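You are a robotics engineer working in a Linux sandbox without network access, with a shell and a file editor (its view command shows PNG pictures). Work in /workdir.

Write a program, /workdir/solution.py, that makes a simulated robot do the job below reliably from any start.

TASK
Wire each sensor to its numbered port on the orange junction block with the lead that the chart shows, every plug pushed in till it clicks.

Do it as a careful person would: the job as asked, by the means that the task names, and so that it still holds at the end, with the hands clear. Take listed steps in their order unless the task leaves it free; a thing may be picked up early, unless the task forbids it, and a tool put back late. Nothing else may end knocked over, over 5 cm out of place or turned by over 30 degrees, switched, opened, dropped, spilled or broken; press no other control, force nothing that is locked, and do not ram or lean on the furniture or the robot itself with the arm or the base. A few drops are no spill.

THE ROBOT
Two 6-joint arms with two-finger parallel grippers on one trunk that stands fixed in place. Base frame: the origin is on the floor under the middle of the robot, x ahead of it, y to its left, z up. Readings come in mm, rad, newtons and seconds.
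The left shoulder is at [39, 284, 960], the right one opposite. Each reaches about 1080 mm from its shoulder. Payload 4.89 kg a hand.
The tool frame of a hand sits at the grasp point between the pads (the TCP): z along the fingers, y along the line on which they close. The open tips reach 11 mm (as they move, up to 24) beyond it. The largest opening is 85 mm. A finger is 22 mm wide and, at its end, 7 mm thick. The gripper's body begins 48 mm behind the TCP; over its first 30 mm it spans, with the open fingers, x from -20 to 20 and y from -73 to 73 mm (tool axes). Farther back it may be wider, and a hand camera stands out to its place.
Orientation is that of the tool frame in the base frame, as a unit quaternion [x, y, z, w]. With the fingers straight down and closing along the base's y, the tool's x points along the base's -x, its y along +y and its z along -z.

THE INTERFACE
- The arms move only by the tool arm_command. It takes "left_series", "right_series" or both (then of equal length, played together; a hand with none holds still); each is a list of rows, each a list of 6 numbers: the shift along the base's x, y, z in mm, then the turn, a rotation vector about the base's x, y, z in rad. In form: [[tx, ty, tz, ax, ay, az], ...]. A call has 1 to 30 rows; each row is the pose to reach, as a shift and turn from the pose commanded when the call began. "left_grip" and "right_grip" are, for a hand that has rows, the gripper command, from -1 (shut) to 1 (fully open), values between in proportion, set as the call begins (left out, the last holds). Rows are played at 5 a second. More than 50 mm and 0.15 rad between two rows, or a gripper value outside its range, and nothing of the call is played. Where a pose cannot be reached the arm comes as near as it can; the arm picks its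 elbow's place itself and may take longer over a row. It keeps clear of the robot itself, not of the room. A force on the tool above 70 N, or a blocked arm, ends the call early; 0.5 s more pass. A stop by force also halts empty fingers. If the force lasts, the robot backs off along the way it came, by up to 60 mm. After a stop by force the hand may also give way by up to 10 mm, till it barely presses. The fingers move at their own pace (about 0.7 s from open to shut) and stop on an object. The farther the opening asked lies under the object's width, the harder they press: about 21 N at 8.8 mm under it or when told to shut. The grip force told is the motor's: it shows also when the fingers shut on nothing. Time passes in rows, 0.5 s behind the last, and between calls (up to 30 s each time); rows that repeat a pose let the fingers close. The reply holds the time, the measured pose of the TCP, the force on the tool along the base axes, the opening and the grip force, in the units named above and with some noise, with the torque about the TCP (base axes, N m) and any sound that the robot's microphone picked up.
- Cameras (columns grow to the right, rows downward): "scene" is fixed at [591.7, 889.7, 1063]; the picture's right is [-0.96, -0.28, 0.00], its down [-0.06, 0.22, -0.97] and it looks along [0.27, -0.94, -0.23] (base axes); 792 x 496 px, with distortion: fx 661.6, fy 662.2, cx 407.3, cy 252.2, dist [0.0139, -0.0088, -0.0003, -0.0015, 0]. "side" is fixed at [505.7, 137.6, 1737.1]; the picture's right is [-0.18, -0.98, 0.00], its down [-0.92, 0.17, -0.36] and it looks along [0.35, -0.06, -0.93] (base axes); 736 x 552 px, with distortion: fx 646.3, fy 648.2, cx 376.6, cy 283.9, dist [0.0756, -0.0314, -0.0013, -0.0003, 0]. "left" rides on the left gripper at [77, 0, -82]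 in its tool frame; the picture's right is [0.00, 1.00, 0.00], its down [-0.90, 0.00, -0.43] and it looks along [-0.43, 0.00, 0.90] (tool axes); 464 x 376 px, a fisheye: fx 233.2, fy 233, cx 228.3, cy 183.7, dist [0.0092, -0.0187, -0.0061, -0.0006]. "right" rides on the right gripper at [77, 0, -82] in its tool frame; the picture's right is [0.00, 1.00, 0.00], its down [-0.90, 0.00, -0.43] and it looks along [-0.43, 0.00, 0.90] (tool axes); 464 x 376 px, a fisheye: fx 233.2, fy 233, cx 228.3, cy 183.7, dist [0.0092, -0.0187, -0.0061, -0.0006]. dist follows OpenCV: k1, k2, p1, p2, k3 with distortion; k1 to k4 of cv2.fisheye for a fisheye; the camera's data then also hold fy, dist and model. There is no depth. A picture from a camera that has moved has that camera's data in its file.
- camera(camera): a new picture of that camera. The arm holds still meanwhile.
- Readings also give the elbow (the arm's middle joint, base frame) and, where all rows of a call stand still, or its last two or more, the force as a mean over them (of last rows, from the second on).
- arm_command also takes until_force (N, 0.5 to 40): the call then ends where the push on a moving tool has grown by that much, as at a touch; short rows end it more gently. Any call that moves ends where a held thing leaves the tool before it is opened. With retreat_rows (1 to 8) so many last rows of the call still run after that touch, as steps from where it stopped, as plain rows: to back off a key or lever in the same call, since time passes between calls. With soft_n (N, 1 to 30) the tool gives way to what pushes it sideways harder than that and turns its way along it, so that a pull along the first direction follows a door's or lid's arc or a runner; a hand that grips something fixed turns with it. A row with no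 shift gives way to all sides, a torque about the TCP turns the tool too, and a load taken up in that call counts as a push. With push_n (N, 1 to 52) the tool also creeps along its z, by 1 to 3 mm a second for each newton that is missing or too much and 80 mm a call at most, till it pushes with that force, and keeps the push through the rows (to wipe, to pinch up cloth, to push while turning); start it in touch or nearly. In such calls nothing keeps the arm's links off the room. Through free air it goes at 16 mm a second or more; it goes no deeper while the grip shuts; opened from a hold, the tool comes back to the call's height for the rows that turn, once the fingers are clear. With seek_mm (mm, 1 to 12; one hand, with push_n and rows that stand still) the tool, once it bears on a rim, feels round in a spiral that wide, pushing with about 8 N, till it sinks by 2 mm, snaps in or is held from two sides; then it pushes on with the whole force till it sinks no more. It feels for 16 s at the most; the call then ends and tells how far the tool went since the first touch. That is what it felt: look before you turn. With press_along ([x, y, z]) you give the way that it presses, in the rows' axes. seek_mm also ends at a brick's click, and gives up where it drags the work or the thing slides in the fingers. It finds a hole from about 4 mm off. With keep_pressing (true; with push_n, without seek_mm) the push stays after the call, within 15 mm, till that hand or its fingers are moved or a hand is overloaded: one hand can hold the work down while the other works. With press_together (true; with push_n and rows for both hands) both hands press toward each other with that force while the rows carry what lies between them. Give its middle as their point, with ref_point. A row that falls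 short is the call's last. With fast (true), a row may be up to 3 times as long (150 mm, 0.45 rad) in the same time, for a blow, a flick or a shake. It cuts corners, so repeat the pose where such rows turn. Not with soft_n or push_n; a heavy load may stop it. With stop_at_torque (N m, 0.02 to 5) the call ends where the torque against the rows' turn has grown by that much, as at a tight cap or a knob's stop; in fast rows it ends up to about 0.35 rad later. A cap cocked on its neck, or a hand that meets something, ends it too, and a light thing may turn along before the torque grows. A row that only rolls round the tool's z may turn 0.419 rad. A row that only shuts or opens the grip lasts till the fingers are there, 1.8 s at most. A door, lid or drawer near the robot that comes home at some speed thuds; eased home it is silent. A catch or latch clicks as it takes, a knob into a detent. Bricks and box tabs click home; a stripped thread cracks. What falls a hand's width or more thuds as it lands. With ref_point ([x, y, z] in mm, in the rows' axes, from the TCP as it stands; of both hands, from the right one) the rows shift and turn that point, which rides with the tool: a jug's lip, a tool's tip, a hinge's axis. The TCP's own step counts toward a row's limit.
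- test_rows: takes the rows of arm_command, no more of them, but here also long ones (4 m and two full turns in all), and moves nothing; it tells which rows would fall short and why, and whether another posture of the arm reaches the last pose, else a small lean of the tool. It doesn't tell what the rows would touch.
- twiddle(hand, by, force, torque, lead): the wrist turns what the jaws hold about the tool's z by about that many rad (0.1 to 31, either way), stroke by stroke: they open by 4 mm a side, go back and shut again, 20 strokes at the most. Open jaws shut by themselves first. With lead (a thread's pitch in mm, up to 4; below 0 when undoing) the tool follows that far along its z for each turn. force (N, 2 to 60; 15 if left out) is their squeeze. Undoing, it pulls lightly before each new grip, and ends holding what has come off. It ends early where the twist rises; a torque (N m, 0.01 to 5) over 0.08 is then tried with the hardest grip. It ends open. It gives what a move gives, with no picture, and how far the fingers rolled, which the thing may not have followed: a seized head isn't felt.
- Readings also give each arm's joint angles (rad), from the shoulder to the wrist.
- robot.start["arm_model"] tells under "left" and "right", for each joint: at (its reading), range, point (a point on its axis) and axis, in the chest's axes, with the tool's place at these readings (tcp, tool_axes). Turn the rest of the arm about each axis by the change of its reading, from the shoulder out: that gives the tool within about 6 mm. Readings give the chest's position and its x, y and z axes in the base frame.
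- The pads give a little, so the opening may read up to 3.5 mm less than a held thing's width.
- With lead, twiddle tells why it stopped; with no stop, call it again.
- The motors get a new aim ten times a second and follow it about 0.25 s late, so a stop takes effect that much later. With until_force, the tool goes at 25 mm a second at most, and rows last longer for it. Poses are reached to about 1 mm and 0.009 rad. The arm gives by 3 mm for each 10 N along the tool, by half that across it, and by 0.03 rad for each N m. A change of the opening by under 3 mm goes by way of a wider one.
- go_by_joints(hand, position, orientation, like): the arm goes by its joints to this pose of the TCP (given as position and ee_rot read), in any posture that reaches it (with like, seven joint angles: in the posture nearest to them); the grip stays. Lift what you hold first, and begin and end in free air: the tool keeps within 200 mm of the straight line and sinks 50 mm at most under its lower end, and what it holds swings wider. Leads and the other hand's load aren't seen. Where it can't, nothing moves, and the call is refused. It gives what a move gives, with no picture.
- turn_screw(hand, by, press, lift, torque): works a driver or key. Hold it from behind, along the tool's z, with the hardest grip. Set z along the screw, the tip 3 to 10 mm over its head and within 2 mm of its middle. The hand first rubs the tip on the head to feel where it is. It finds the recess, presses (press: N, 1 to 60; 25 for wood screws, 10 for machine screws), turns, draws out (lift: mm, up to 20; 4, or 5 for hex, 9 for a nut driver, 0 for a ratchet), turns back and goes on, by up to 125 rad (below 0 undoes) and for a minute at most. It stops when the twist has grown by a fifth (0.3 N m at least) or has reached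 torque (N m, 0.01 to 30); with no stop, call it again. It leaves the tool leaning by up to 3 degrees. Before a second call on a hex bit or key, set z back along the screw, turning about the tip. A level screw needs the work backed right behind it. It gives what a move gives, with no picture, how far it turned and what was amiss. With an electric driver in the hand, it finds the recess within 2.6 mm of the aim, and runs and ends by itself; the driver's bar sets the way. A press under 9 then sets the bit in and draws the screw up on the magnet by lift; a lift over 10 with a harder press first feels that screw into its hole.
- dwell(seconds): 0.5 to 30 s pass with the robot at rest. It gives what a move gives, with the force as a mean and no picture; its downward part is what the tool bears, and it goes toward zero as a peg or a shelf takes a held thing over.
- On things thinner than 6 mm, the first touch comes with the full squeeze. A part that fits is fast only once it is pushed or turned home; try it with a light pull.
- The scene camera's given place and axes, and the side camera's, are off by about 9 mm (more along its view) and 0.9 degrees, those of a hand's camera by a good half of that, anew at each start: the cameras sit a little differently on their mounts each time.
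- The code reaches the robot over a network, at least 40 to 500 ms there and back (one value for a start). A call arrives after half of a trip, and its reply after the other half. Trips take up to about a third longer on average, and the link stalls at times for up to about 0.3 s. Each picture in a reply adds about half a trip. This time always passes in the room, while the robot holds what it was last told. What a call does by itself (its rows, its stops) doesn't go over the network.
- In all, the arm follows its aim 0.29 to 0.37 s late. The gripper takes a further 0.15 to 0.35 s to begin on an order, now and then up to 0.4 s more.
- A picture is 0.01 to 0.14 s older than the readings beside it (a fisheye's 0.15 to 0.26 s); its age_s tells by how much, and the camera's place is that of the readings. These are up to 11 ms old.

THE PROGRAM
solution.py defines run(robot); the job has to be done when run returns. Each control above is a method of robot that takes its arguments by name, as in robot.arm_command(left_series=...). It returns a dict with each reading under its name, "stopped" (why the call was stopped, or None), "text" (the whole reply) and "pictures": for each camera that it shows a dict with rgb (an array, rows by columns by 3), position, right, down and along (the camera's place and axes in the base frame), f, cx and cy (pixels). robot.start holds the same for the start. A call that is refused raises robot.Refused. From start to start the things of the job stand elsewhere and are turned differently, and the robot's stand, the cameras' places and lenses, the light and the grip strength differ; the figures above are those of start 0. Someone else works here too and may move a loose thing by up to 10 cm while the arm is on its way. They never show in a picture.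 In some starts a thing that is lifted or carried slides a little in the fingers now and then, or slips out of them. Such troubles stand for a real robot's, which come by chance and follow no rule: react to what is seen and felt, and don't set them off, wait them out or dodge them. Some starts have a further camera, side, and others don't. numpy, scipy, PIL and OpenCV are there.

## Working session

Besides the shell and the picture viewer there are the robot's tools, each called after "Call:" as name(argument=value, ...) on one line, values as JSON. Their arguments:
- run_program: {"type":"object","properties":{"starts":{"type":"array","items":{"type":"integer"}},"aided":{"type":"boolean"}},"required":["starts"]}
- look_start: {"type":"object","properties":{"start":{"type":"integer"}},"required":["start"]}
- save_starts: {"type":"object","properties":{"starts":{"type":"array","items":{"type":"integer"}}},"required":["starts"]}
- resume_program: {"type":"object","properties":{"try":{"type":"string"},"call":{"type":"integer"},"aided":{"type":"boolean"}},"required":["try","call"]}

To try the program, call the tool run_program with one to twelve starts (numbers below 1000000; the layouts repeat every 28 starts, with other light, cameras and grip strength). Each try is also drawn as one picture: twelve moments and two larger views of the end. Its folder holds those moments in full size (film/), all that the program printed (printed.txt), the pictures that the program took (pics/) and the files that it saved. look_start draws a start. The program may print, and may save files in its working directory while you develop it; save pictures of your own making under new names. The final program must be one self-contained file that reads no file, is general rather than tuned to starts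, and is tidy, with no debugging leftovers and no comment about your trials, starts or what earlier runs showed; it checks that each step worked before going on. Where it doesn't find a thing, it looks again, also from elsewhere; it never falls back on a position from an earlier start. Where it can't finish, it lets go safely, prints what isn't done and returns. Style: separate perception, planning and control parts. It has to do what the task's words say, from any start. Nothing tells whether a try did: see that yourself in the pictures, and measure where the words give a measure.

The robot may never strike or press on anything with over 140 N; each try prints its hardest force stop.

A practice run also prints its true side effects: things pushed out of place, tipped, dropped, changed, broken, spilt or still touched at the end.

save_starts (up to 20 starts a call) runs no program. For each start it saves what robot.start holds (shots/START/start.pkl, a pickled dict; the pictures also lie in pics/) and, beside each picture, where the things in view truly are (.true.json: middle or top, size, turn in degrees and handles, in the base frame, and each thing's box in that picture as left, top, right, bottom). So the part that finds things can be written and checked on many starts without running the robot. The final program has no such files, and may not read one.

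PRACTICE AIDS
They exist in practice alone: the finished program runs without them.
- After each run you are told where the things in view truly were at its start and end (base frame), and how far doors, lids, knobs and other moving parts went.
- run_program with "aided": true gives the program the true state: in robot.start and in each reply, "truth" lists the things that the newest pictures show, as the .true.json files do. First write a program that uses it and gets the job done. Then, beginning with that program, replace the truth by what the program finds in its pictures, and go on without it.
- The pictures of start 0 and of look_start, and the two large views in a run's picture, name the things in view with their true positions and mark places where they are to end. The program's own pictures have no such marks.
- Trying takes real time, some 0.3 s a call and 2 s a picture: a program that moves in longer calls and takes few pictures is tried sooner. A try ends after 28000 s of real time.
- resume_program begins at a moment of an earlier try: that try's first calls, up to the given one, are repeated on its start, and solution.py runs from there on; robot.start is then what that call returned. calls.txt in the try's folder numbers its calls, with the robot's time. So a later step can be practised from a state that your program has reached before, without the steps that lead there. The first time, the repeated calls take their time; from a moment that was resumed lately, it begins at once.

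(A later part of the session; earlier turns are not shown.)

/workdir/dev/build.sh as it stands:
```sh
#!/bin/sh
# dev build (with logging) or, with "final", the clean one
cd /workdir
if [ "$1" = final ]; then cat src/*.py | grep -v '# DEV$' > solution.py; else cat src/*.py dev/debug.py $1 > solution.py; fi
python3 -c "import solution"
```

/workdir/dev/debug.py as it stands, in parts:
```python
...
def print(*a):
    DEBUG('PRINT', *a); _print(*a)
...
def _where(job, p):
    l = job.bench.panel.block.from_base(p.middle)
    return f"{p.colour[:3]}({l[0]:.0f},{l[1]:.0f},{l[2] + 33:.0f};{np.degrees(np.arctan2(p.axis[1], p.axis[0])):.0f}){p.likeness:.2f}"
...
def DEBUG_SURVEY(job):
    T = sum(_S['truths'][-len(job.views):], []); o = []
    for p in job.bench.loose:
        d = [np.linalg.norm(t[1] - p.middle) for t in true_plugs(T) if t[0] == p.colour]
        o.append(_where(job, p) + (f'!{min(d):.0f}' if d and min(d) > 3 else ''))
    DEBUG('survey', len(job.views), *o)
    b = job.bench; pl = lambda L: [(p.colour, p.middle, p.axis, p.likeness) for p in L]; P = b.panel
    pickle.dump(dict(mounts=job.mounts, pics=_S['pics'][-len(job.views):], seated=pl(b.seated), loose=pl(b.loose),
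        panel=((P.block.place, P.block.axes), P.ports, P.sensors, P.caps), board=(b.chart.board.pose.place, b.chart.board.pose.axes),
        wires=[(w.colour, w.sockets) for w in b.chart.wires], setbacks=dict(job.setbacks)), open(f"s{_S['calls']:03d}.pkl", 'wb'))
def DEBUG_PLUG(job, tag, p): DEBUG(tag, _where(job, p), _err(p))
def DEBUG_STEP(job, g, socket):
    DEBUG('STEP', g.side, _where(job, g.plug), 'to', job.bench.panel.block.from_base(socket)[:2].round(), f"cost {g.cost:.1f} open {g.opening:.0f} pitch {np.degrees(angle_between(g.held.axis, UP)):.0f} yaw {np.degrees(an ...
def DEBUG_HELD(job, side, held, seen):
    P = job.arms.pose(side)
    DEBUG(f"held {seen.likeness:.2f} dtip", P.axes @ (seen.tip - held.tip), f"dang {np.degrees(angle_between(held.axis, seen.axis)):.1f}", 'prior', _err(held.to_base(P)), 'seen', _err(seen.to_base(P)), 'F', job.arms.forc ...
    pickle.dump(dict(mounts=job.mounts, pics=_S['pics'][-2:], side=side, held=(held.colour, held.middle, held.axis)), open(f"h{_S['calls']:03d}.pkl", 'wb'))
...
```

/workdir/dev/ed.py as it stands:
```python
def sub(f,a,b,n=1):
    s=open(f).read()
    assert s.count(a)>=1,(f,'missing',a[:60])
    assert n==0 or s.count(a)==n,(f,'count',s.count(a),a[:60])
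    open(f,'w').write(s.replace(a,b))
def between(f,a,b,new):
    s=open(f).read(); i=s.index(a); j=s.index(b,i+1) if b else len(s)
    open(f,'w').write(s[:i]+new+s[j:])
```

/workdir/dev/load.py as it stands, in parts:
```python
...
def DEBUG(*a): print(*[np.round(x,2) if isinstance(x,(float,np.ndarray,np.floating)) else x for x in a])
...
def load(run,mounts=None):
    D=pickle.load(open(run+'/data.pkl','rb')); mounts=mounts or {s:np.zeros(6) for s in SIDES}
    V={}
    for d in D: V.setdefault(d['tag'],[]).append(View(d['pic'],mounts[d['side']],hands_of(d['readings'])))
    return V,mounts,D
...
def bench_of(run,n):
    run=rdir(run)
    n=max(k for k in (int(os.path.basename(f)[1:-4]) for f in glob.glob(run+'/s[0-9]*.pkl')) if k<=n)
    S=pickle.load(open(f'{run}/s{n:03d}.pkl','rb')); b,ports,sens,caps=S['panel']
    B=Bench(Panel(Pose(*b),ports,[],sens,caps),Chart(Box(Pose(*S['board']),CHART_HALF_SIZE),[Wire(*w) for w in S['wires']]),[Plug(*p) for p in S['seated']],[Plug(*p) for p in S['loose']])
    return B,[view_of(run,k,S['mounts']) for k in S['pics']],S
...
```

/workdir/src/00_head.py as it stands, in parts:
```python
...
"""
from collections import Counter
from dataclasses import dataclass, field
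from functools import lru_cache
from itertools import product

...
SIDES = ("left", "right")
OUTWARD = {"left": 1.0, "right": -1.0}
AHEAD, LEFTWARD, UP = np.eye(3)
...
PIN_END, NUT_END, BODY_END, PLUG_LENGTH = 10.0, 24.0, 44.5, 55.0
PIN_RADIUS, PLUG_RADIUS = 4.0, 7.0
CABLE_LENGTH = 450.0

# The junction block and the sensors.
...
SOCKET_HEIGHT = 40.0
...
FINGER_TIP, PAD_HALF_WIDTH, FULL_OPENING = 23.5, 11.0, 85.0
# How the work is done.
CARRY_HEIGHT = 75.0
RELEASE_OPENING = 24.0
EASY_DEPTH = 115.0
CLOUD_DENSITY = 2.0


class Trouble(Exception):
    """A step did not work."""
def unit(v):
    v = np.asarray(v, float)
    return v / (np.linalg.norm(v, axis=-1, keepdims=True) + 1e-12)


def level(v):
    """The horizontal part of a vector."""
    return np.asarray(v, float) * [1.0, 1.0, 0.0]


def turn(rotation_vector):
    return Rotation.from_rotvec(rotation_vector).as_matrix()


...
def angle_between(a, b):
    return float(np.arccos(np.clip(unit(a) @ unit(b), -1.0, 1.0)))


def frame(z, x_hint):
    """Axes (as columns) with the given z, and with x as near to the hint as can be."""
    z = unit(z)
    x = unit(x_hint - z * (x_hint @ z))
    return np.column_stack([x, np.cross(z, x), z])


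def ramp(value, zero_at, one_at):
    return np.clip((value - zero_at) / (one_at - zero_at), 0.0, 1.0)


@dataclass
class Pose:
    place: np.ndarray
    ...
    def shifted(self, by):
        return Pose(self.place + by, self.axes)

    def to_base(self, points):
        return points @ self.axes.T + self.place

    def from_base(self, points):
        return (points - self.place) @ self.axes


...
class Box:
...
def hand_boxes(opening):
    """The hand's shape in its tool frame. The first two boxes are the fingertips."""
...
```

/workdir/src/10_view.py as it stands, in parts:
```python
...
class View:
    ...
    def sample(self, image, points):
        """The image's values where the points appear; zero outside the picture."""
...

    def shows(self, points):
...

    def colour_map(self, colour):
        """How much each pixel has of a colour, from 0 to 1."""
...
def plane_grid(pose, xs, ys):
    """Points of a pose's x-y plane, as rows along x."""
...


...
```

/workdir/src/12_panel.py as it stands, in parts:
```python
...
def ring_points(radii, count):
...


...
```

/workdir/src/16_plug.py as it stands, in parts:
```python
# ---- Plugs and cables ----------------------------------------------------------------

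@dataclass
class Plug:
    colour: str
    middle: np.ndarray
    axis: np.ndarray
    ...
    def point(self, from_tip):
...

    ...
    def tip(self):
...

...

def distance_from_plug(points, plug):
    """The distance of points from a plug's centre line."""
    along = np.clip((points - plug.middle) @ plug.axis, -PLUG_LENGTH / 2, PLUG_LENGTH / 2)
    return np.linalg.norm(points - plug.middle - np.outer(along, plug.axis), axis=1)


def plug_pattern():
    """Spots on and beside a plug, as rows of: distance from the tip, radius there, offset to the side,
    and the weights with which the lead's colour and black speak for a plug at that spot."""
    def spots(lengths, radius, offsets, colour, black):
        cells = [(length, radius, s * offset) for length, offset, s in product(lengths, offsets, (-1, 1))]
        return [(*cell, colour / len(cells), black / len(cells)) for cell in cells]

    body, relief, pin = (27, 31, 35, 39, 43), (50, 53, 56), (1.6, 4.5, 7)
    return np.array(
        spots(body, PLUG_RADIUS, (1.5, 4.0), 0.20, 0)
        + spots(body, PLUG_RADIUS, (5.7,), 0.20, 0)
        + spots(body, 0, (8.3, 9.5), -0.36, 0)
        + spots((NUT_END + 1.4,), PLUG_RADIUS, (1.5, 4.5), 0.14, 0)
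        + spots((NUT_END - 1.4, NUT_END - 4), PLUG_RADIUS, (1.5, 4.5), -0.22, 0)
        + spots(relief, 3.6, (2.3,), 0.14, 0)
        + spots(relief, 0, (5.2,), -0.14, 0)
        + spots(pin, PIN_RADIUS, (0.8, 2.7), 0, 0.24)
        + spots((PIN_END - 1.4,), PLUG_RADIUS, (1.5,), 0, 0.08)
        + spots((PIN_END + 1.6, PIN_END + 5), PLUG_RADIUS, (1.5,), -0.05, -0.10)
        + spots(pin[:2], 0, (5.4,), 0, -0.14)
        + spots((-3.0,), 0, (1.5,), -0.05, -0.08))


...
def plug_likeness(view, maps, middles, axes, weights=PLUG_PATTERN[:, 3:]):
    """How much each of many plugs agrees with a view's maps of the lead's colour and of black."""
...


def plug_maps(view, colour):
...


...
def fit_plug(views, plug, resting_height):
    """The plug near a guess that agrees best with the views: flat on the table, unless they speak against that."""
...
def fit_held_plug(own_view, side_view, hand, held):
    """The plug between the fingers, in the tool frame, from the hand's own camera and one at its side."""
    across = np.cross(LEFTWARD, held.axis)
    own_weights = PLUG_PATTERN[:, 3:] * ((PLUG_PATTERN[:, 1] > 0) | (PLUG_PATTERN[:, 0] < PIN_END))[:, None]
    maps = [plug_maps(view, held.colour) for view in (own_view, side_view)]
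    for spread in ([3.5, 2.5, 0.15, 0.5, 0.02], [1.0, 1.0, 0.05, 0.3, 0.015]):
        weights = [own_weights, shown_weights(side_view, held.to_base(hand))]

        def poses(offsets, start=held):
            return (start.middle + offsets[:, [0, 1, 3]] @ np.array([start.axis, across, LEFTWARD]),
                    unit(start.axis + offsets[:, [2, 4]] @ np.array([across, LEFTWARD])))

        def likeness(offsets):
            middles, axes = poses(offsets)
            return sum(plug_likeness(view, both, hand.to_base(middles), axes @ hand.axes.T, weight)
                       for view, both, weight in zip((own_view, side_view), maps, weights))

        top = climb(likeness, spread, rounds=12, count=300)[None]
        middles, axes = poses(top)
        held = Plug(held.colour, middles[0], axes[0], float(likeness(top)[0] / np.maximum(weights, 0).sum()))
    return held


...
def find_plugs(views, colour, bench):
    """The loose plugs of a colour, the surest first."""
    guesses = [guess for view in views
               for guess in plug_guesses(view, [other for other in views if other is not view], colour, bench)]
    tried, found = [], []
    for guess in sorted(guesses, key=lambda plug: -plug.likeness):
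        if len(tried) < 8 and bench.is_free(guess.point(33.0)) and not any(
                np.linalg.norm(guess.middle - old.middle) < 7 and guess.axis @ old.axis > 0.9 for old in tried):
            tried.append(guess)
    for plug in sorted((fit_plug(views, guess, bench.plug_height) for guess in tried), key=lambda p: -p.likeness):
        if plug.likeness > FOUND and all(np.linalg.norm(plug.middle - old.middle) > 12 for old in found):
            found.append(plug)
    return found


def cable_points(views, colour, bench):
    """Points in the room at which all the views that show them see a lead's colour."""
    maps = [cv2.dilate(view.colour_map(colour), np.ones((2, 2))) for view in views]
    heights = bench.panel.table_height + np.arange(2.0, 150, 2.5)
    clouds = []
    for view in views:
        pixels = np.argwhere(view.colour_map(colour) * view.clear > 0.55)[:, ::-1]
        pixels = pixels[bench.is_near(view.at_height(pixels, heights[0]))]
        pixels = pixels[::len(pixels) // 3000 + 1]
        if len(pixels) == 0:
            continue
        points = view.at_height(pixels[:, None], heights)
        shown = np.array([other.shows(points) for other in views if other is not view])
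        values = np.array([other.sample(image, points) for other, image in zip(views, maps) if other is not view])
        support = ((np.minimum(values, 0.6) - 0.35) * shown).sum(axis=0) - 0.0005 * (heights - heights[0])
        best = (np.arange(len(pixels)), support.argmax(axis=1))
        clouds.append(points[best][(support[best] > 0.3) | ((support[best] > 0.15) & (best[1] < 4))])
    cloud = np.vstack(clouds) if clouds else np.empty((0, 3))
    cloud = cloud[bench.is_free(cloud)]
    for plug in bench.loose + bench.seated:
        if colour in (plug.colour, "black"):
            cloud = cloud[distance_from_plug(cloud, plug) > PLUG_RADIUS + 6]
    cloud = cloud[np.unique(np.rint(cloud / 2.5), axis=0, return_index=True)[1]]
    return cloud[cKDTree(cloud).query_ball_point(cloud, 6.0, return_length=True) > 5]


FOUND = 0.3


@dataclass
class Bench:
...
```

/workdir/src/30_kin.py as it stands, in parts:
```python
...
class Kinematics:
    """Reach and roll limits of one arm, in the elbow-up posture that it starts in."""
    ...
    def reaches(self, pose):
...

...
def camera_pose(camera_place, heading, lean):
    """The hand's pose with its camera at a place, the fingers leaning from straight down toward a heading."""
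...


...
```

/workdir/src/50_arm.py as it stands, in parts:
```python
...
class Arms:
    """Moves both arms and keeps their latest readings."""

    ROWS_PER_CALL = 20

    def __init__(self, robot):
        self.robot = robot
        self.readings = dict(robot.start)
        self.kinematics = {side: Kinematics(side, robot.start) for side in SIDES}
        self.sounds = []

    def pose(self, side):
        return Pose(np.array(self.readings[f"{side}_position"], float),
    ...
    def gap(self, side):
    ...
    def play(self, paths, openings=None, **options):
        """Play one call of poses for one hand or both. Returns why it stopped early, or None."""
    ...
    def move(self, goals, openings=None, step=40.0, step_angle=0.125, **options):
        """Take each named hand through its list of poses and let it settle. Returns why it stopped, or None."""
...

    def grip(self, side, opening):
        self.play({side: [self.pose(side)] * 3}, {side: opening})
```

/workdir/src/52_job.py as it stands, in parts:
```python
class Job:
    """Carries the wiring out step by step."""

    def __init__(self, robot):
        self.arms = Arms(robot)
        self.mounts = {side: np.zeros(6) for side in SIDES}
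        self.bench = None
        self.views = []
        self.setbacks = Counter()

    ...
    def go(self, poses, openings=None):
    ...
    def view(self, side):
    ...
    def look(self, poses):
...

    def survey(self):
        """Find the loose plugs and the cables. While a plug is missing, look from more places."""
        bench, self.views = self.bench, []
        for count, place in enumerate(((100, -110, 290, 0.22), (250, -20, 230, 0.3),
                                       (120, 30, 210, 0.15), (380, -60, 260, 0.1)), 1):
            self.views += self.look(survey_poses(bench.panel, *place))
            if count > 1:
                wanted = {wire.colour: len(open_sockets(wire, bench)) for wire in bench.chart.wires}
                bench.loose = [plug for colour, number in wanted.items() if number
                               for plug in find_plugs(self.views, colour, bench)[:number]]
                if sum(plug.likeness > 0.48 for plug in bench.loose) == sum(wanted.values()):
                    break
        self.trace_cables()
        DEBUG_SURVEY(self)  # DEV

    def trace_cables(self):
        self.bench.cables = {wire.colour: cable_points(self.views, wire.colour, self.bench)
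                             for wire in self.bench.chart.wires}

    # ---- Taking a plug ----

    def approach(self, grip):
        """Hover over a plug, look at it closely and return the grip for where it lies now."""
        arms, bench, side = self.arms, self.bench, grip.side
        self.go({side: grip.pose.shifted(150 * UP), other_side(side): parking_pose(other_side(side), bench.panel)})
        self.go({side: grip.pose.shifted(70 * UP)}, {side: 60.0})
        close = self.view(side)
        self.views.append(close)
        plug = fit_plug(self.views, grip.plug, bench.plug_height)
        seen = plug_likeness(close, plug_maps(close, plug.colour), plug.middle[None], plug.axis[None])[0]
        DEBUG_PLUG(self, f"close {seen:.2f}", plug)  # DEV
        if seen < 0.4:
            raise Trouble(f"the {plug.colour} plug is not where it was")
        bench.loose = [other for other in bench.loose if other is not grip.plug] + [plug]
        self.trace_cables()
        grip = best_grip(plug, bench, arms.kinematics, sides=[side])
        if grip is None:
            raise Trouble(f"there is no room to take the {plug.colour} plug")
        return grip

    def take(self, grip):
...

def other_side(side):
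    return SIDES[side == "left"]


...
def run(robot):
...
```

```bash
cd /workdir && cp -r src tmp/src_v1 && cat > tmp/ed1.py <<'EOF'
exec(open('/workdir/dev/ed.py').read())
H='src/00_head.py'; P='src/16_plug.py'
sub(H,'''PIN_RADIUS, PLUG_RADIUS = 4.0, 7.0
CABLE_LENGTH = 450.0
''','''PIN_RADIUS, PLUG_RADIUS, CABLE_RADIUS = 4.0, 7.0, 2.5
LONGEST_SPAN = 390.0
''')
sub(H,'''CARRY_HEIGHT = 75.0
RELEASE_OPENING = 24.0
EASY_DEPTH = 115.0
CLOUD_DENSITY = 2.0
''','''GRIP_SPOT = 33.0
CARRY_HEIGHT = 75.0
RELEASE_OPENING = 24.0
EASY_DEPTH = 115.0
''')
sub(H,'''def ramp(''','''def distance_from_segment(points, start, end):
    share = np.clip((points - start) @ (end - start) / (np.sum((end - start) ** 2) + 1e-9), 0.0, 1.0)
    return np.linalg.norm(points - start - np.multiply.outer(share, end - start), axis=-1)


def joined(clouds):
    return np.vstack([np.empty((0, 3)), *(np.reshape(cloud, (-1, 3)) for cloud in clouds)])


def ramp(''')
sub(H,'from itertools import product','from itertools import permutations, product')
between(P,'def distance_from_plug','def plug_pattern','''def seated_plug(colour, socket):
    return Plug(colour, socket + (PLUG_LENGTH / 2 - PIN_END) * UP, -UP)


def is_there(views, plug):
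    """Whether most of the views that show a plug's place see its colour there."""
    body = plug.point(np.arange(NUT_END + 6, BODY_END, 3.0))
    shares = [view.sample(view.colour_map(plug.colour), body).mean() for view in views if view.shows(body).all()]
    DEBUG_THERE(plug, shares)  # DEV
    return not shares or np.median(shares) > 0.5


''')
sub(P,'cloud = cloud[distance_from_plug(cloud, plug) > PLUG_RADIUS + 6]','cloud = cloud[distance_from_segment(cloud, plug.tip, plug.point(PLUG_LENGTH)) > PLUG_RADIUS + 6]')
sub(P,'cloud = np.vstack(clouds) if clouds else np.empty((0, 3))','cloud = joined(clouds)')
sub(P,'np.arange(2.0, 150, 2.5)','np.arange(2.0, 180, 2.5)')
sub(P,'''FOUND = 0.3


''','')
sub(P,'''# ---- Plugs and cables ----------------------------------------------------------------
''','''# ---- Plugs and cables ----------------------------------------------------------------

LIKELY, SURE = 0.3, 0.48
POINTS_PER_MM = 2.0

''')
sub(P,'plug.likeness > FOUND','plug.likeness > LIKELY')
sub(P,'guess.point(33.0)','guess.point(GRIP_SPOT)')
sub(P,'([3.5, 2.5, 0.15, 0.5, 0.02], [1.0, 1.0, 0.05, 0.3, 0.015])','([4.5, 2.5, 0.15, 1.0, 0.07], [1.0, 1.0, 0.05, 0.4, 0.025])')
EOF
python3 tmp/ed1.py
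cat > src/32_plan.py <<'EOF'
# ---- Grips ---------------------------------------------------------------------------

# Angles between the fingers and a plug: those that can plug it in, and all that can lift it.
PLUGGING_PITCHES = (0.79, 0.96, 1.12)
LIFTING_PITCHES = (1.55, 1.25, 1.85, 0.96, 2.2, 0.7)


@dataclass
class Grip:
    side: str
    plug: Plug
    from_tip: float
    pose: Pose
    opening: float
    held: Plug
    cost: float


def radius_at(from_tip):
    return PLUG_RADIUS if from_tip < BODY_END else CABLE_RADIUS


class Obstacles:
    """What a hand has to keep clear of (housings, plugs, the chart) or had better not touch (cables)."""

    def __init__(self, bench, near, without=None):
        self.bench = bench
        plugs = [(plug, length) for group, length in ((bench.seated, 70), (bench.loose, 50)) for plug in group
                 if without is None or np.linalg.norm(plug.middle - without.middle) > 10]
        rings = [plug.point(np.arange(4.0, length, 5))[:, None]
                 + ring_points([6.5], 8) @ frame(plug.axis, np.array([0.6, 0.3, 0.7])).T for plug, length in plugs]
        tops = [plane_grid(box.pose.shifted(box.half[2] * UP),
                           *(np.linspace(-half, half, int(half / 2) + 1) for half in box.half[:2]))
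                for box in bench.housings]
        cables = dict(bench.cables)
        if without is not None:
            own = cables[without.colour]
            cables[without.colour] = own[np.linalg.norm(np.cross(own - without.middle, without.axis), axis=1) > 9]
        self.solid, self.cables = (self._near(clouds, near) for clouds in (rings + tops, cables.values()))

    @staticmethod
    def _near(clouds, place):
        points = joined(clouds)
        return points[np.linalg.norm(level(points - place), axis=1) < 190]

    def room(self, pose, opening):
        """The least distance of the fingertips, and of the rest of the hand, from anything solid."""
        boxes, local = hand_boxes(opening), pose.from_base(self.solid)
        distances = [box.distance(local).min(initial=50.0) for box in boxes]
        corners = pose.to_base(np.vstack([box.corners() for box in boxes]))
        chart = self.bench.chart.board.distance(corners).min() - 4
        table = corners[16:, 2].min() - self.bench.panel.table_height
        return min(distances[:2]), min(*distances[2:], chart, table)

    def cable_in_the_way(self, pose, opening):
        """About how many millimetres of cable the hand meets as it comes down to a pose."""
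        lowered = pose.from_base(self.cables[:, None] - np.outer([0.0, 15.0, 35.0, 60.0], UP))
        return np.any([box.distance(lowered) < 1 for box in hand_boxes(opening)], axis=(0, 2)).sum() / POINTS_PER_MM

    def cable_pinched(self, pose, opening):
        """About how many millimetres of cable lie where the fingertips land and close."""
        sweep = Box(Pose((FINGER_TIP - 19) * UP, np.eye(3)), np.array([PAD_HALF_WIDTH, opening / 2 + 7.4, 19]))
        return ramp(sweep.distance(pose.from_base(self.cables + CABLE_RADIUS * UP)), 4.0, 1.0).sum() / POINTS_PER_MM


def grip_pose(plug, table_height, opening, pitch, roll, yaw, from_tip):
    """A pose that takes a plug with the lower corners of the pads, the fingers at `pitch` to its axis.

    With a yaw the closing fingers turn the plug by that much. Also gives how far the corners reach past the
    plug's axis, and the plug as it will lie in the tool frame."""
    axis = turn(yaw * UP) @ plug.axis
    down = turn(roll * axis) @ frame(axis, -UP)[:, 0]
    axes = frame(np.cos(pitch) * axis + np.sin(pitch) * down, axis)
    spot = plug.point(from_tip)
    lowest = table_height + 0.1 * radius_at(from_tip) + (opening / 2 + 7) * abs(axes[2, 1])
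    bite = min(8.0, (spot[2] - lowest) / -down[2])
    corner = np.array([-PAD_HALF_WIDTH * np.sign(np.cos(pitch)), 0.0, FINGER_TIP])
    contact = corner - bite * (down @ axes) + np.clip(-bite / np.tan(2 * pitch), -9, 9) * (axis @ axes)
    held = Plug(plug.colour, contact + (from_tip - PLUG_LENGTH / 2) * (axis @ axes), axis @ axes)
    return Pose(spot - axes @ contact, axes), bite, held


def best_grip(plug, bench, arms, pitches=PLUGGING_PITCHES, spots=(GRIP_SPOT, 29.0, 38.0), dearest=np.inf):
    """The cheapest grip on a loose plug that one of the arms reaches with room for its hand, or None."""
    radius = radius_at(spots[0])
    rolls = (0, -0.09, 0.09, -0.16, 0.16) if radius == PLUG_RADIUS else (0,)
    choices = sorted((2 * abs(pitch - pitches[0]) + 2 * abs(roll) + 6 * abs(yaw) + 0.1 * abs(spot - spots[0])
                      + 0.15 * (6 - margin), pitch, roll, yaw, spot, margin)
                     for pitch, roll, yaw, spot, margin in product(pitches, rolls, np.arange(-8, 9) / 10, spots, (6, 3)))
    obstacles, best = Obstacles(bench, plug.point(spots[0]), without=plug), None
    for cost, pitch, roll, yaw, spot, margin in choices:
        if cost >= dearest:
            break
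        opening = round(2 * (PLUG_RADIUS / np.cos(yaw) + 9 * abs(np.tan(yaw)) + margin))
        pose, bite, held = grip_pose(plug, bench.panel.table_height, opening, pitch, roll, yaw, spot)
        sides = [side for side, arm in arms.items() if arm.reaches(pose) and arm.reaches(pose.shifted(50 * UP))]
        if bite < 0.55 * radius or not sides:
            continue
        tips, rest = obstacles.room(pose, opening)
        if tips < 1 or rest < 3:
            continue
        cost += (0.5 * max(0.0, radius - 1 - bite) + 0.3 * max(0.0, 5 - tips) + 0.15 * max(0.0, 10 - rest)
                 + min(10.0, 1.5 * obstacles.cable_pinched(pose, opening))
                 + min(2.0, 0.02 * obstacles.cable_in_the_way(pose, opening)))
        if cost < dearest:
            side = max(sides, key=lambda side: OUTWARD[side] * pose.to_base(-200 * UP)[1])
            best, dearest = Grip(side, plug, spot, pose, opening, held, cost), cost
    return best


def cable_grip(colour, end, bench, arms, dearest=np.inf):
    """The cheapest grip on a lead's cable near its end, or None. Its plug stands for the cable's line there."""
    best = None
    for place, direction in sorted(cable_runs(bench.cables[colour], bench), key=lambda run: np.linalg.norm(run[0] - end)):
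        distance = np.linalg.norm(place - end)
        extra = 1.5 + 0.03 * distance
        if distance > 14 and extra < dearest:
            axis, spot = direction * np.sign(direction @ (end - place)), PLUG_LENGTH + min(distance, 80.0)
            line = Plug(colour, place + (spot - PLUG_LENGTH / 2) * axis, axis)
            grip = best_grip(line, bench, arms, LIFTING_PITCHES, (spot,), min(dearest - extra, 4.0))
            if grip:
                best, dearest = grip, grip.cost + extra
                best.cost = dearest
    return best


def lifting_grip(plug, bench, arms):
    """The cheapest grip, on a plug or on its cable, that will do to lay it down elsewhere, or None."""
    grip = best_grip(plug, bench, arms, LIFTING_PITCHES, (GRIP_SPOT, 39.0, 25.0, 17.0), dearest=8.0)
    return cable_grip(plug.colour, plug.point(PLUG_LENGTH), bench, arms, grip.cost if grip else 10.0) or grip


# ---- Carrying ------------------------------------------------------------------------

def holding_pose(held, tip, axis, beyond):
    """The hand's pose that puts the held plug's tip at a place, along an axis, with the fingers toward `beyond`."""
    axes = frame(axis, beyond) @ frame(held.axis, np.cross(held.axis, LEFTWARD)).T
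    return Pose(tip - axes @ held.tip, axes)


def plugging_pose(held, tip, heading):
    return holding_pose(held, tip, -UP, heading)


def usual_hold(colour):
    return Plug(colour, np.array([-6.0, 0.0, 16.0]), unit([1, 0, 1]))


def plugging_heading(held, socket, bench, arm):
    """The best heading for a hand at a socket, or None if the arm cannot plug in there."""
    obstacles, choices = Obstacles(bench, socket, without=seated_plug(held.colour, socket)), []
    for swing in np.arange(-7, 8) * 0.13:
        heading = turn(swing * UP) @ bench.panel.away
        pose = plugging_pose(held, socket - PIN_END * UP, heading)
        if all(arm.reaches(pose.shifted(rise * UP + 10 * heading)) for rise in (-5, CARRY_HEIGHT)):
            room = min(obstacles.room(pose, RELEASE_OPENING)[1], 15.0)
            if room > 3:
                cost = abs(swing) - 0.1 * room + min(1.0, 0.01 * obstacles.cable_in_the_way(pose, RELEASE_OPENING))
                choices.append((cost, heading))
    return min(choices, key=lambda choice: choice[0])[1] if choices else None


def clear_height(bench, start, end):
    """The height at which a plug passes over the panel and over the cables that stand up along its way."""
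    points, lowest = joined(bench.cables.values()), bench.panel.block.place[2] + CARRY_HEIGHT
    heights = np.sort(points[distance_from_segment(level(points), level(start), level(end)) < 130, 2])
    return np.clip(heights[:-8].max(initial=0.0) + 25, lowest, lowest + 70)


def tethered(place, colour, bench):
    """A place for a plug, drawn toward the lead's seated end as far as the cable's length needs."""
    for plug in bench.seated:
        if plug.colour == colour:
            span = level(place - plug.tip)
            longest = np.sqrt(LONGEST_SPAN ** 2 - (place[2] - plug.tip[2]) ** 2)
            place = place - unit(span) * max(0.0, np.linalg.norm(span) - longest)
    return place


def carrying_path(held, hand, socket, heading, bench):
    """Up out of the cables, tip down so that none stays on the fingers, along behind the panel, over the socket."""
    start = held.to_base(hand).point(GRIP_SPOT)
    height = clear_height(bench, start, socket)
    above, behind, over = (tethered(level(place) + height * UP, held.colour, bench)
                           for place in (start, socket + 90 * bench.panel.away, socket))
    return [hand.shifted(above - start),
            *(plugging_pose(held, tip, heading) for tip in (above, behind, over, socket + CARRY_HEIGHT * UP))]


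def laying_pose(held, side, hand, bench, arms):
    """The hand's pose that lays the held plug on a free spot where it is easy to take again, or None."""
    panel, now = bench.panel, held.to_base(hand)
    others = [cloud for colour, cloud in bench.cables.items() if colour != held.colour]
    others += [plug.point(np.arange(0.0, PLUG_LENGTH, 5)) for plug in bench.loose]
    things = cKDTree(level(joined([panel.sockets, *others])))
    anchors = [plug.middle for plug in bench.seated if plug.colour == held.colour]
    trail = anchors[0] if anchors else np.mean([*bench.cables[held.colour], now.point(150.0)], axis=0)
    choices = []
    for across, depth, swing in product(np.arange(-360.0, 361, 20), np.arange(70.0, 191, 15), np.arange(-5, 6) * 0.35):
        plug = Plug(held.colour, panel.block.to_base(np.array([across, depth, PLUG_RADIUS - SOCKET_HEIGHT])),
                    turn(swing * UP) @ panel.away)
        space = things.query(level(plug.point(np.array([0.0, 30.0, 60.0]))))[0].min()
        pull = level(plug.middle - trail)
        choices.append((0.2 * max(0.0, 40 - space) + 1.5 * angle_between(pull, plug.axis) + 0.01 * abs(depth - EASY_DEPTH)
                        + 0.02 * max(0.0, abs(np.linalg.norm(pull) - (240 if anchors else 170)) - 50)
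                        + 0.003 * np.linalg.norm(level(plug.middle - now.middle)), plug))
    for _, plug in sorted(choices, key=lambda choice: choice[0])[:400]:
        pose, again = (holding_pose(hold, plug.tip, plug.axis, -UP) for hold in (held, usual_hold(held.colour)))
        if arms[side].reaches(pose) and any(arm.reaches(again.shifted(20 * panel.away)) for arm in arms.values()):
            obstacles = Obstacles(bench, plug.middle)
            if min(*obstacles.room(pose, RELEASE_OPENING), *obstacles.room(again, RELEASE_OPENING)) > 6:
                return pose
    return None


# ---- The order of the work -----------------------------------------------------------

@dataclass
class Step:
    """A grip, and the socket to take the plug to. Without a socket the plug is only laid down in a better place."""
    cost: float
    grip: Grip
    socket: np.ndarray = None


def open_sockets(wire, bench):
    return [socket for socket in wire.sockets
            if all(np.linalg.norm(level(plug.middle - socket)) > 10 for plug in bench.seated)]


def hindrance(first, later, bench):
    """How much the loop of a lead, once wired, may lie over the plugs and sockets of a lead that comes later."""
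    left, right = np.sort(bench.panel.block.from_base(np.array(first.sockets))[:, 0])
    half_axes = np.array([(right - left) / 2 + 30, np.sqrt(LONGEST_SPAN ** 2 - min(right - left, 340) ** 2) / 2])
    spots = joined(plug.point(np.array([20.0, 90.0])) for plug in bench.loose if plug.colour == later.colour)
    radii = np.linalg.norm((bench.panel.block.from_base(spots)[:, :2] - [(left + right) / 2, 0]) / half_axes, axis=1)
    spanned = [left < bench.panel.block.from_base(socket)[0] < right for socket in open_sockets(later, bench)]
    return 0.6 * ramp(radii, 1.3, 0.8).sum() + 0.4 * sum(spanned)


def lead_costs(bench):
    """For each lead still to wire, the least hindrance among all the orders that begin with it."""
    wires = {wire.colour: wire for wire in bench.chart.wires if open_sockets(wire, bench)}
    pairs = {(a, b): hindrance(wires[a], wires[b], bench) for a, b in permutations(wires, 2)}
    totals = {order: sum(pairs[a, b] for i, a in enumerate(order) for b in order[i + 1:]) for order in permutations(wires)}
    return {colour: min(total for order, total in totals.items() if order[0] == colour) for colour in wires}


def plug_step(plug, sockets, bench, arms, setbacks):
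    """The best thing to do with a loose plug, or None: into the nearer socket if it can be taken well."""
    for socket in sorted(sockets, key=lambda socket: np.linalg.norm(socket - plug.point(120.0))):
        able = {side: arm for side, arm in arms.items()
                if plugging_heading(usual_hold(plug.colour), socket, bench, arm) is not None}
        grip = best_grip(plug, bench, able, dearest=7.5) if setbacks % 3 < 2 else None
        if grip:
            return Step(max(0.2 * grip.cost, grip.cost - 4), grip, socket)
    grip = lifting_grip(plug, bench, arms)
    return grip and Step(4.0 + 0.2 * grip.cost, grip)


def next_step(bench, arms, setbacks):
    """The step to do next, or None.

    A begun lead is finished first. Of two plugs the worse placed goes first, since the other one may be dragged."""
    costs, candidates = lead_costs(bench), []
    for wire in bench.chart.wires:
        sockets = open_sockets(wire, bench)
        plugs = [plug for plug in bench.loose if plug.colour == wire.colour]
        unease = [0.02 * abs(bench.panel.block.from_base(plug.middle)[1] - EASY_DEPTH) for plug in plugs]
        for plug, own_unease in zip(plugs, unease):
            order = (costs[wire.colour] + max(unease) - own_unease + 1.5 * setbacks[wire.colour]
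                     + 4 * (len(sockets) - len(plugs)) + 4 * (plug.likeness < SURE) - 8 * (len(sockets) == 1))
            candidates.append((order, plug, sockets))
    best = None
    for order, plug, sockets in sorted(candidates, key=lambda candidate: candidate[0]):
        if best and order >= best.cost:
            break
        step = plug_step(plug, sockets, bench, arms, setbacks[plug.colour])
        if step and (not best or order + step.cost < best.cost):
            best = Step(order + step.cost, step.grip, step.socket)
    return best


# ---- Places to look from -------------------------------------------------------------

def survey_poses(panel, spread, depth, height, lean):
    """Poses of both hands with their cameras to either side of the panel's middle."""
    middle = (panel.sockets.min(axis=0) + panel.sockets.max(axis=0)) / 2
    return {side: camera_pose(middle + panel.block.axes @ [-OUTWARD[side] * spread, depth, height], panel.away, lean)
            for side in SIDES}


def watching_pose(side, place, away):
    """A pose from which the free hand sees the other hand's plug from the side."""
    outward = OUTWARD[side] * np.cross(UP, away)
    return camera_pose(place + 225 * outward + 45 * away + 85 * UP, 0.45 * away - 0.9 * outward, 0.8)


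def parking_pose(side, panel):
    """A pose that leaves the table to the other hand."""
    return camera_pose(np.array([560.0, OUTWARD[side] * 480, panel.table_height + 340]), AHEAD, 0.3)


EOF
cat > tmp/ed2.py <<'EOF'
exec(open('/workdir/dev/ed.py').read())
P='src/16_plug.py'; J='src/52_job.py'; A='src/50_arm.py'
sub(P,'''@dataclass
class Bench:''','''def cable_runs(cloud, bench):
    """Places along a traced cable where it runs clearly in one direction, each with that direction."""
    for seed in cloud[np.unique(np.rint(cloud / 12), axis=0, return_index=True)[1]]:
        near = cloud[np.linalg.norm(cloud - seed, axis=1) < 14]
        if np.median(near[:, 2]) < bench.plug_height:
            near = level(near) + (bench.panel.table_height + CABLE_RADIUS) * UP
        if len(near) > 15:
            spreads, directions = np.linalg.eigh(np.cov(near.T))
            if spreads[2] > max(30.0, 6 * spreads[1]) and abs(directions[2, 2]) < 0.75:
                yield near.mean(axis=0), directions[:, 2]


@dataclass
class Bench:''')
between(J,'    def survey(self):','def other_side','''    def survey(self):
        """Check the seated plugs, find the loose ones and trace the cables. While a plug is missing, look further."""
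        bench, self.views = self.bench, []
        for count, place in enumerate(SURVEY_PLACES, 1):
            self.views += self.look(survey_poses(bench.panel, *place))
            if count < 3:
                continue
            bench.seated = [plug for plug in bench.seated if is_there(self.views, plug)]
            wanted = {wire.colour: len(open_sockets(wire, bench)) for wire in bench.chart.wires}
            bench.loose = [plug for colour, number in wanted.items() if number
                           for plug in find_plugs(self.views, colour, bench)[:number]]
            if sum(plug.likeness > SURE for plug in bench.loose) == sum(wanted.values()):
                break
        self.trace_cables()
        DEBUG_SURVEY(self)  # DEV

    def trace_cables(self):
        self.bench.cables = {wire.colour: cable_points(self.views, wire.colour, self.bench)
                             for wire in self.bench.chart.wires}

    # ---- Taking a plug ----

    def approach(self, step):
        """Hover over a plug, look at it closely and return the grip for where it lies now."""
        bench, grip, side = self.bench, step.grip, step.grip.side
        arm = {side: self.arms.kinematics[side]}
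        self.go({side: grip.pose.shifted(180 * UP), other_side(side): parking_pose(other_side(side), bench.panel)})
        self.go({side: grip.pose.shifted(70 * UP)}, {side: 50.0})
        close = self.view(side)
        self.views.append(close)
        if grip.from_tip < BODY_END:
            plug = fit_plug(self.views, grip.plug, bench.plug_height)
            seen = plug_likeness(close, plug_maps(close, plug.colour), plug.middle[None], plug.axis[None])[0]
            DEBUG_PLUG(self, f"close {seen:.2f}", plug)  # DEV
            if seen < 0.4:
                raise Trouble(f"the {plug.colour} plug is not where it was")
            bench.loose = [other for other in bench.loose if other is not grip.plug] + [plug]
            self.trace_cables()
            grip = lifting_grip(plug, bench, arm) if step.socket is None else best_grip(plug, bench, arm, dearest=9.5)
        else:
            self.trace_cables()
            grip = cable_grip(grip.plug.colour, grip.plug.point(grip.from_tip - 20), bench, arm, dearest=8.0)
        if grip is None:
            raise Trouble(f"there is no room to take the {step.grip.plug.colour} plug")
        DEBUG_GRIP(self, grip)  # DEV
        return grip

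    def take(self, grip):
        """Close the fingers on a plug or its cable. Returns the plug in the tool frame."""
        arms, side = self.arms, grip.side
        self.go({side: grip.pose.shifted(60 * UP)}, {side: grip.opening})
        arms.move({side: [grip.pose.shifted(20 * UP)]}, step=10, until_force=8)
        arms.move({side: [grip.pose]}, step=4, until_force=4)
        DEBUG("landed", arms.pose(side).place - grip.pose.place, arms.force(side))  # DEV
        if arms.pose(side).place[2] - grip.pose.place[2] > 3.0:
            raise Trouble(f"the fingers met something beside the {grip.plug.colour} plug")
        arms.grip(side, 0.0)
        DEBUG("gap", arms.gap(side), arms.readings[side + "_gripper_force"], arms.force(side))  # DEV
        if abs(arms.gap(side) - 2 * radius_at(grip.from_tip)) > 3.0:
            raise Trouble(f"the fingers stopped {arms.gap(side):.1f} mm apart at the {grip.plug.colour} lead")
        self.bench.loose = [plug for plug in self.bench.loose if plug is not grip.plug]
        held = grip.held.to_base(grip.pose).from_base(arms.pose(side))
        return Plug(held.colour, held.middle * [1, 0, 1], unit(held.axis * [1, 0, 1]))

    def holds(self, side):
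        return 1.5 < self.arms.gap(side) < RELEASE_OPENING - 4

    def carry(self, side, poses, step=25.0, **options):
        stopped = self.arms.move({side: poses}, step=step, step_angle=0.11, **options)
        if not self.holds(side):
            raise Trouble(f"the lead has slipped out of the {side} hand")
        if stopped:
            raise Trouble(f"the {side} hand was held up: {stopped}")

    def lay_down(self, side, held):
        """Put the held plug on a free spot of the table."""
        arms, bench, hand = self.arms, self.bench, self.arms.pose(side)
        pose = laying_pose(held, side, hand, bench, arms.kinematics)
        if pose is None:
            raise Trouble(f"there is no free spot for the {held.colour} plug")
        DEBUG_PLUG(self, "lay", held.to_base(pose))  # DEV
        height = clear_height(bench, hand.place, pose.place) + 0.6 * np.linalg.norm(held.tip)
        self.go({other_side(side): parking_pose(other_side(side), bench.panel)})
        self.carry(side, [hand.shifted(tethered(level(hand.place) + height * UP, held.colour, bench) - hand.place),
                          pose.shifted((height - pose.place[2]) * UP),
                          pose.shifted(60 * UP + 0.4 * level(pose.axes @ held.middle)), pose.shifted(25 * UP)])
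        arms.move({side: [pose]}, step=4, until_force=4)

    # ---- Plugging in ----

    def inspect(self, side, held):
        """See how the plug lies in the fingers now."""
        watcher, hand = other_side(side), self.arms.pose(side)
        self.go({watcher: watching_pose(watcher, held.to_base(hand).middle, self.bench.panel.away)})
        seen = fit_held_plug(self.view(side), self.view(watcher), self.arms.pose(side), held)
        DEBUG_HELD(self, side, held, seen)  # DEV
        if seen.likeness < 0.38 or abs(seen.axis[1]) > 0.2:
            raise Trouble(f"the {held.colour} plug sits badly in the fingers")
        return seen

    def push(self, side, force, rows=12, **options):
        """Press straight down. Returns whether that made a click."""
        self.arms.play({side: [self.arms.pose(side)] * rows}, push_n=force, press_along=[0, 0, -1], **options)
        return self.arms.heard("snap", "click")

    def press_home(self, side, held, socket, heading, sweep):
        """Lower the plug into its socket and push till it clicks. Returns whether it did.

        With a sweep the pin comes in from that side, which pushes a cable off the socket."""
        arms = self.arms

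        def lower(height, aside=0.0, **options):
            arms.move({side: [plugging_pose(held, socket + height * UP + aside, heading)]}, **options)

        def depth():
            return socket[2] - held.to_base(arms.pose(side)).tip[2]

        arms.sounds.clear()
        lower(25, sweep, step=12)
        lower(3, sweep, step=4, until_force=5)
        DEBUG("low", held.to_base(arms.pose(side)).tip - socket, arms.force(side))  # DEV
        if depth() < -9:
            return False
        lower(2.5, step=3, until_force=5)
        lower(-6, step=2, until_force=4)
        DEBUG("touch", held.to_base(arms.pose(side)).tip - socket, arms.force(side))  # DEV
        if depth() < -3.5 or not self.holds(side):
            return False
        clicked = self.push(side, 14)
        DEBUG("push", depth(), arms.force(side), arms.sounds)  # DEV
        if not clicked and depth() < 3 and self.holds(side):
            clicked = self.push(side, 20, rows=3, seek_mm=5)
            DEBUG("seek", arms.readings.get(f"the {side} tool went since the first touch"), depth(), arms.sounds)  # DEV
        for force in (21, 29):
            if not clicked and 2 < depth() < 14 and self.holds(side):
                clicked = self.push(side, force, rows=8)
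                DEBUG("push", force, depth(), arms.force(side), arms.sounds)  # DEV
        return clicked

    def plug_in(self, side, held, socket):
        """Take the held plug to its socket and click it in. If that fails, lay it down again."""
        arms, bench = self.arms, self.bench

        def heading_for(hold):
            heading = plugging_heading(hold, socket, bench, arms.kinematics[side])
            if heading is None:
                raise Trouble(f"the {hold.colour} plug cannot be put in as it is held")
            return heading

        try:
            self.carry(side, carrying_path(held, arms.pose(side), socket, heading_for(held), bench))
            for sweep in (0.0, -16.0, 16.0):
                held = self.inspect(side, held)
                heading = heading_for(held)
                if self.press_home(side, held, socket, heading, sweep * bench.panel.away):
                    bench.seated.append(seated_plug(held.colour, socket))
                    return
                self.carry(side, [plugging_pose(held, socket + CARRY_HEIGHT * UP, heading)], step=12)
            raise Trouble(f"the {held.colour} plug did not click")
        except Trouble:
            if self.holds(side):
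                self.lay_down(side, held)
            raise

    def let_go(self, side):
        """Open the fingers and draw the hand out of the cables: back along itself at the panel, else straight up."""
        arms, panel = self.arms, self.bench.panel
        arms.relax(side)
        arms.grip(side, max(RELEASE_OPENING, arms.gap(side)))
        pose = arms.pose(side)
        if pose.place[2] > panel.block.place[2] + 10 and abs(panel.block.from_base(pose.place)[1]) < 40:
            pose = pose.shifted(-150 * pose.axes[:, 2])
            stopped = arms.move({side: [pose]}, step=10)
            DEBUG("back", stopped, arms.force(side)) if stopped or np.linalg.norm(arms.force(side)) > 2 else 0  # DEV
        arms.move({side: [pose.shifted(max(0.0, panel.table_height + 250 - pose.place[2]) * UP)]}, step=20)

    def do(self, step):
        side = step.grip.side
        try:
            held = self.take(self.approach(step))
            if step.socket is None:
                self.setbacks[held.colour] += 3 - self.setbacks[held.colour] % 3
                self.lay_down(side, held)
            else:
                self.plug_in(side, held, step.socket)
                del self.setbacks[held.colour]
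        except Trouble as trouble:
            print(f"Trying again: {trouble}.")
            self.setbacks[step.grip.plug.colour] += 1
        self.let_go(side)

    def wire_all(self):
        for _ in range(22):
            self.survey()
            step = next_step(self.bench, self.arms.kinematics, self.setbacks)
            if step is None:
                return
            DEBUG_STEP(self, step)  # DEV
            self.do(step)

    def unwired(self):
        return [wire.colour for wire in self.bench.chart.wires if open_sockets(wire, self.bench)]


''')
sub(J,'class Job:','''# The cameras' spread, depth and height from the panel's middle, and the hands' lean.
SURVEY_PLACES = ((180, -230, 260, 0.15), (100, -110, 290, 0.22), (250, -20, 235, 0.3),
                 (120, 30, 225, 0.15), (380, -60, 260, 0.1))


class Job:''')
sub(A,'''    def grip(self''','''    def heard(self, *words):
        return any(word in sound for word in words for sound in self.sounds)

    def relax(self, side):
        """Take back the push that a hand still exerts downward."""
        push = self.force(side)[2]
        if push > 3:
            self.play({side: [self.pose(side).shifted(self.GIVE * push * UP)] * 2})

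    def grip(self''')
sub(A,'ROWS_PER_CALL = 20','ROWS_PER_CALL = 20\n    GIVE = 0.45')
D='dev/debug.py'
between(D,'def DEBUG_STEP','def DEBUG_HELD','''def _grip(g): return f"cost {g.cost:.1f} at {g.from_tip:.0f} open {g.opening:.0f} pitch {np.degrees(angle_between(g.held.axis, UP)):.0f} yaw {np.degrees(angle_between(g.held.to_base(g.pose).axis, g.plug.axis)):.0f} roll {np.degrees(g.pose.axes[2, 1]):.0f}"
def DEBUG_STEP(job, s):
    DEBUG('STEP', s.grip.side, _where(job, s.grip.plug), 'to', 'TABLE' if s.socket is None else int(round(job.bench.panel.block.from_base(s.socket)[0])), _grip(s.grip))
def DEBUG_GRIP(job, g): DEBUG('grip', _grip(g))
def DEBUG_THERE(p, shares):
    if len(shares) < 2 or np.median(shares) < 0.8: DEBUG('THERE', p.colour, p.middle.round(), np.array(shares))
''')
EOF
python3 tmp/ed2.py && cat > tmp/t6.py <<'EOF'
exec(open('/workdir/dev/load.py').read())
def DEBUG_THERE(p,s): print('   there',p.colour,np.array(s))
st=pickle.load(open('/workdir/shots/0/start.pkl','rb')); K={s:Kinematics(s,st) for s in SIDES}
def g2(g): return f"{g.side} {g.plug.colour} {B.panel.block.from_base(g.plug.point(g.from_tip))} cost {g.cost:.1f} at {g.from_tip:.0f} open {g.opening:.0f} pitch {np.degrees(angle_between(g.held.axis, UP)):.0f} yaw {np.degrees(angle_between(g.held.to_base(g.pose).axis, g.plug.axis)):.0f}"
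for n in (24,50,129,181,274):
    B,V,S=bench_of('007',n); B.cables={w.colour:cable_points(V,w.colour,B) for w in B.chart.wires}
    if n in(129,274): print([is_there(V,p) for p in B.seated])
    t=time.time(); print(n,{k:round(v,1) for k,v in lead_costs(B).items()}); s=next_step(B,K,Counter()); print('  ',g2(s.grip),s.socket,round(time.time()-t,1))
    t=time.time(); g=lifting_grip([p for p in B.loose if p.colour==s.grip.plug.colour][0],B,K); print('   lift',g2(g),round(time.time()-t,1))
    t=time.time(); P=laying_pose(g.held,g.side,g.pose,B,K); q=g.held.to_base(P); print('   lay',B.panel.block.from_base(q.middle),q.axis,P.place,round(time.time()-t,1))
EOF
python3 tmp/t6.py
```

```text
24 {'purple': np.float64(5.0), 'blue': np.float64(3.8), 'black': np.float64(5.8), 'green': np.float64(6.3), 'yellow': np.float64(6.3)}
   right blue [-42.34  74.   -33.  ] cost 1.8 at 33 open 28 pitch 55 yaw 6 [799.57 -21.05 780.57] 0.5
   lift left blue [-42.34  74.   -33.  ] cost 1.1 at 33 open 20 pitch 89 yaw 0 0.2
   lay [-180.   70.  -33.] [ 0.17 -0.99 -0.  ] [869.66 262.53 765.19] 0.2
50 {'purple': np.float64(3.2), 'blue': np.float64(2.7), 'black': np.float64(4.6), 'green': np.float64(6.3), 'yellow': np.float64(5.2)}
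   right green [215.16 169.19 -33.  ] cost 6.0 at 29 open 35 pitch 55 yaw 23 [800.3  254.22 780.74] 4.6
   lift right green [263.4  148.68 -37.5 ] cost 3.1 at 82 open 26 pitch 89 yaw 0 3.4
   lay [280. 115. -33.] [ 0.5  -0.87  0.  ] [ 887.68 -155.28  769.24] 0.2
   there green [0. 0. 0. 0.]
   there green [1. 1. 1.]
   there blue [1. 1. 1.]
[np.False_, np.True_, np.True_]
129 {'purple': np.float64(1.6), 'blue': np.float64(1.7), 'black': np.float64(1.9), 'yellow': np.float64(3.6)}
   right blue [-50.14 123.02 -33.  ] cost 1.8 at 33 open 32 pitch 45 yaw 17 [ 799.34 -160.97  780.33] 0.2
   lift left blue [-50.14 123.02 -33.  ] cost 0.0 at 33 open 26 pitch 89 yaw 0 0.0Traceback (most recent call last):
  File "/workdir/tmp/t6.py", line 10, in <module>
    t=time.time(); P=laying_pose(g.held,g.side,g.pose,B,K); q=g.held.to_base(P); print('   lay',B.panel.block.from_base(q.middle),q.axis,P.place,round(time.time()-t,1))
                                                              ~~~~~~~~~~~~~~^^^
  File "/workdir/src/16_plug.py", line 22, in to_base
    return Plug(self.colour, pose.to_base(self.middle), pose.axes @ self.axis, self.likeness)
                             ^^^^^^^^^^^^
AttributeError: 'NoneType' object has no attribute 'to_base'
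```

```bash
cd /workdir && cat > tmp/ed3.py <<'EOF'
exec(open('/workdir/dev/ed.py').read())
L='src/32_plan.py'; J='src/52_job.py'
sub(L,'key=lambda choice: choice[0])[:400]:','key=lambda choice: choice[0]):')
sub(L,'def plug_step(plug, sockets, bench, arms, setbacks):','def plug_step(plug, sockets, bench, arms):')
sub(L,' if setbacks % 3 < 2 else None','')
sub(L,'def next_step(bench, arms, setbacks):','def next_step(bench, arms, efforts):')
sub(L,'1.5 * setbacks[wire.colour]','1.5 * efforts[wire.colour].steps')
sub(L,'plug_step(plug, sockets, bench, arms, setbacks[plug.colour])','plug_step(plug, [] if efforts[plug.colour].needs_moving else sockets, bench, arms)')
sub(L,'def open_sockets(','''@dataclass
class Effort:
    """The steps spent on a lead since its last click, and how many of the latest ones failed."""
    steps: int = 0
    failures: int = 0

    @property
    def needs_moving(self):
        return self.failures % 3 == 2


def open_sockets(''')
sub(J,'self.setbacks = Counter()','self.efforts = defaultdict(Effort)')
between(J,'    def do(self, step)','    def wire_all','''    def do(self, step):
        side, colour = step.grip.side, step.grip.plug.colour
        effort = self.efforts[colour]
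        try:
            held = self.take(self.approach(step))
            if step.socket is None:
                self.lay_down(side, held)
                self.efforts[colour] = Effort(effort.steps + 1)
            else:
                self.plug_in(side, held, step.socket)
                self.efforts[colour] = Effort()
        except Trouble as trouble:
            print(f"Trying again: {trouble}.")
            self.efforts[colour] = Effort(effort.steps + 1, effort.failures + 1)
        self.let_go(side)

''')
sub(J,'self.setbacks)','self.efforts)')
sub('src/00_head.py','import Counter','import defaultdict')
sub('dev/debug.py','setbacks=dict(job.setbacks)','efforts={k: (v.steps, v.failures) for k, v in job.efforts.items()}')
sub('tmp/t6.py','Counter()','defaultdict(Effort)'); sub('tmp/t6.py','(24,50,129,181,274)','(129,181,274)')
EOF
python3 tmp/ed3.py && python3 tmp/t6.py && sh dev/build.sh
```

```text
   there green [0. 0. 0. 0.]
   there green [1. 1. 1.]
   there blue [1. 1. 1.]
[np.False_, np.True_, np.True_]
129 {'purple': np.float64(1.6), 'blue': np.float64(1.7), 'black': np.float64(1.9), 'yellow': np.float64(3.6)}
   right blue [-50.14 123.02 -33.  ] cost 1.8 at 33 open 32 pitch 45 yaw 17 [ 799.34 -160.97  780.33] 0.2
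   lift left blue [-50.14 123.02 -33.  ] cost 0.0 at 33 open 26 pitch 89 yaw 0 0.0
   lay [-220.   70.  -33.] [-0.18  0.98 -0.  ] [871.14 294.66 765.19] 0.8
181 {'purple': np.float64(0.8), 'black': np.float64(0.8), 'yellow': np.float64(1.6)}
   left black [-108.45   56.69  -33.  ] cost 2.6 at 33 open 26 pitch 106 yaw 0 None 4.0
   lift left black [-108.45   56.69  -33.  ] cost 2.6 at 33 open 26 pitch 106 yaw 0 1.2
   lay [-300.  100.  -33.] [ 0.5   0.87 -0.  ] [899.48 376.46 768.87] 0.2
   there green [0. 0. 0. 0.]
   there green [1. 1. 1.]
   there blue [1. 1. 1.]
   there blue [1. 1. 1.]
   there black [1. 1. 1.]
   there black [1. 1. 1.]
   there yellow [1. 1. 1.]
   there yellow [1.  1.  0.5]
[np.False_, np.True_, np.True_, np.True_, np.True_, np.True_, np.True_, np.True_]
274 {'purple': 0}
   right purple [151.7  193.83 -33.  ] cost 6.7 at 38 open 45 pitch 45 yaw 46 [ 799.4  -226.05  780.01] 2.4
   lift right purple [249.03 197.87 -37.5 ] cost 7.0 at 135 open 22 pitch 55 yaw 6 1.2
   lay [100. 100. -33.] [-0.18  0.98  0.  ] [ 919.33 -132.53  771.08] 0.2
```

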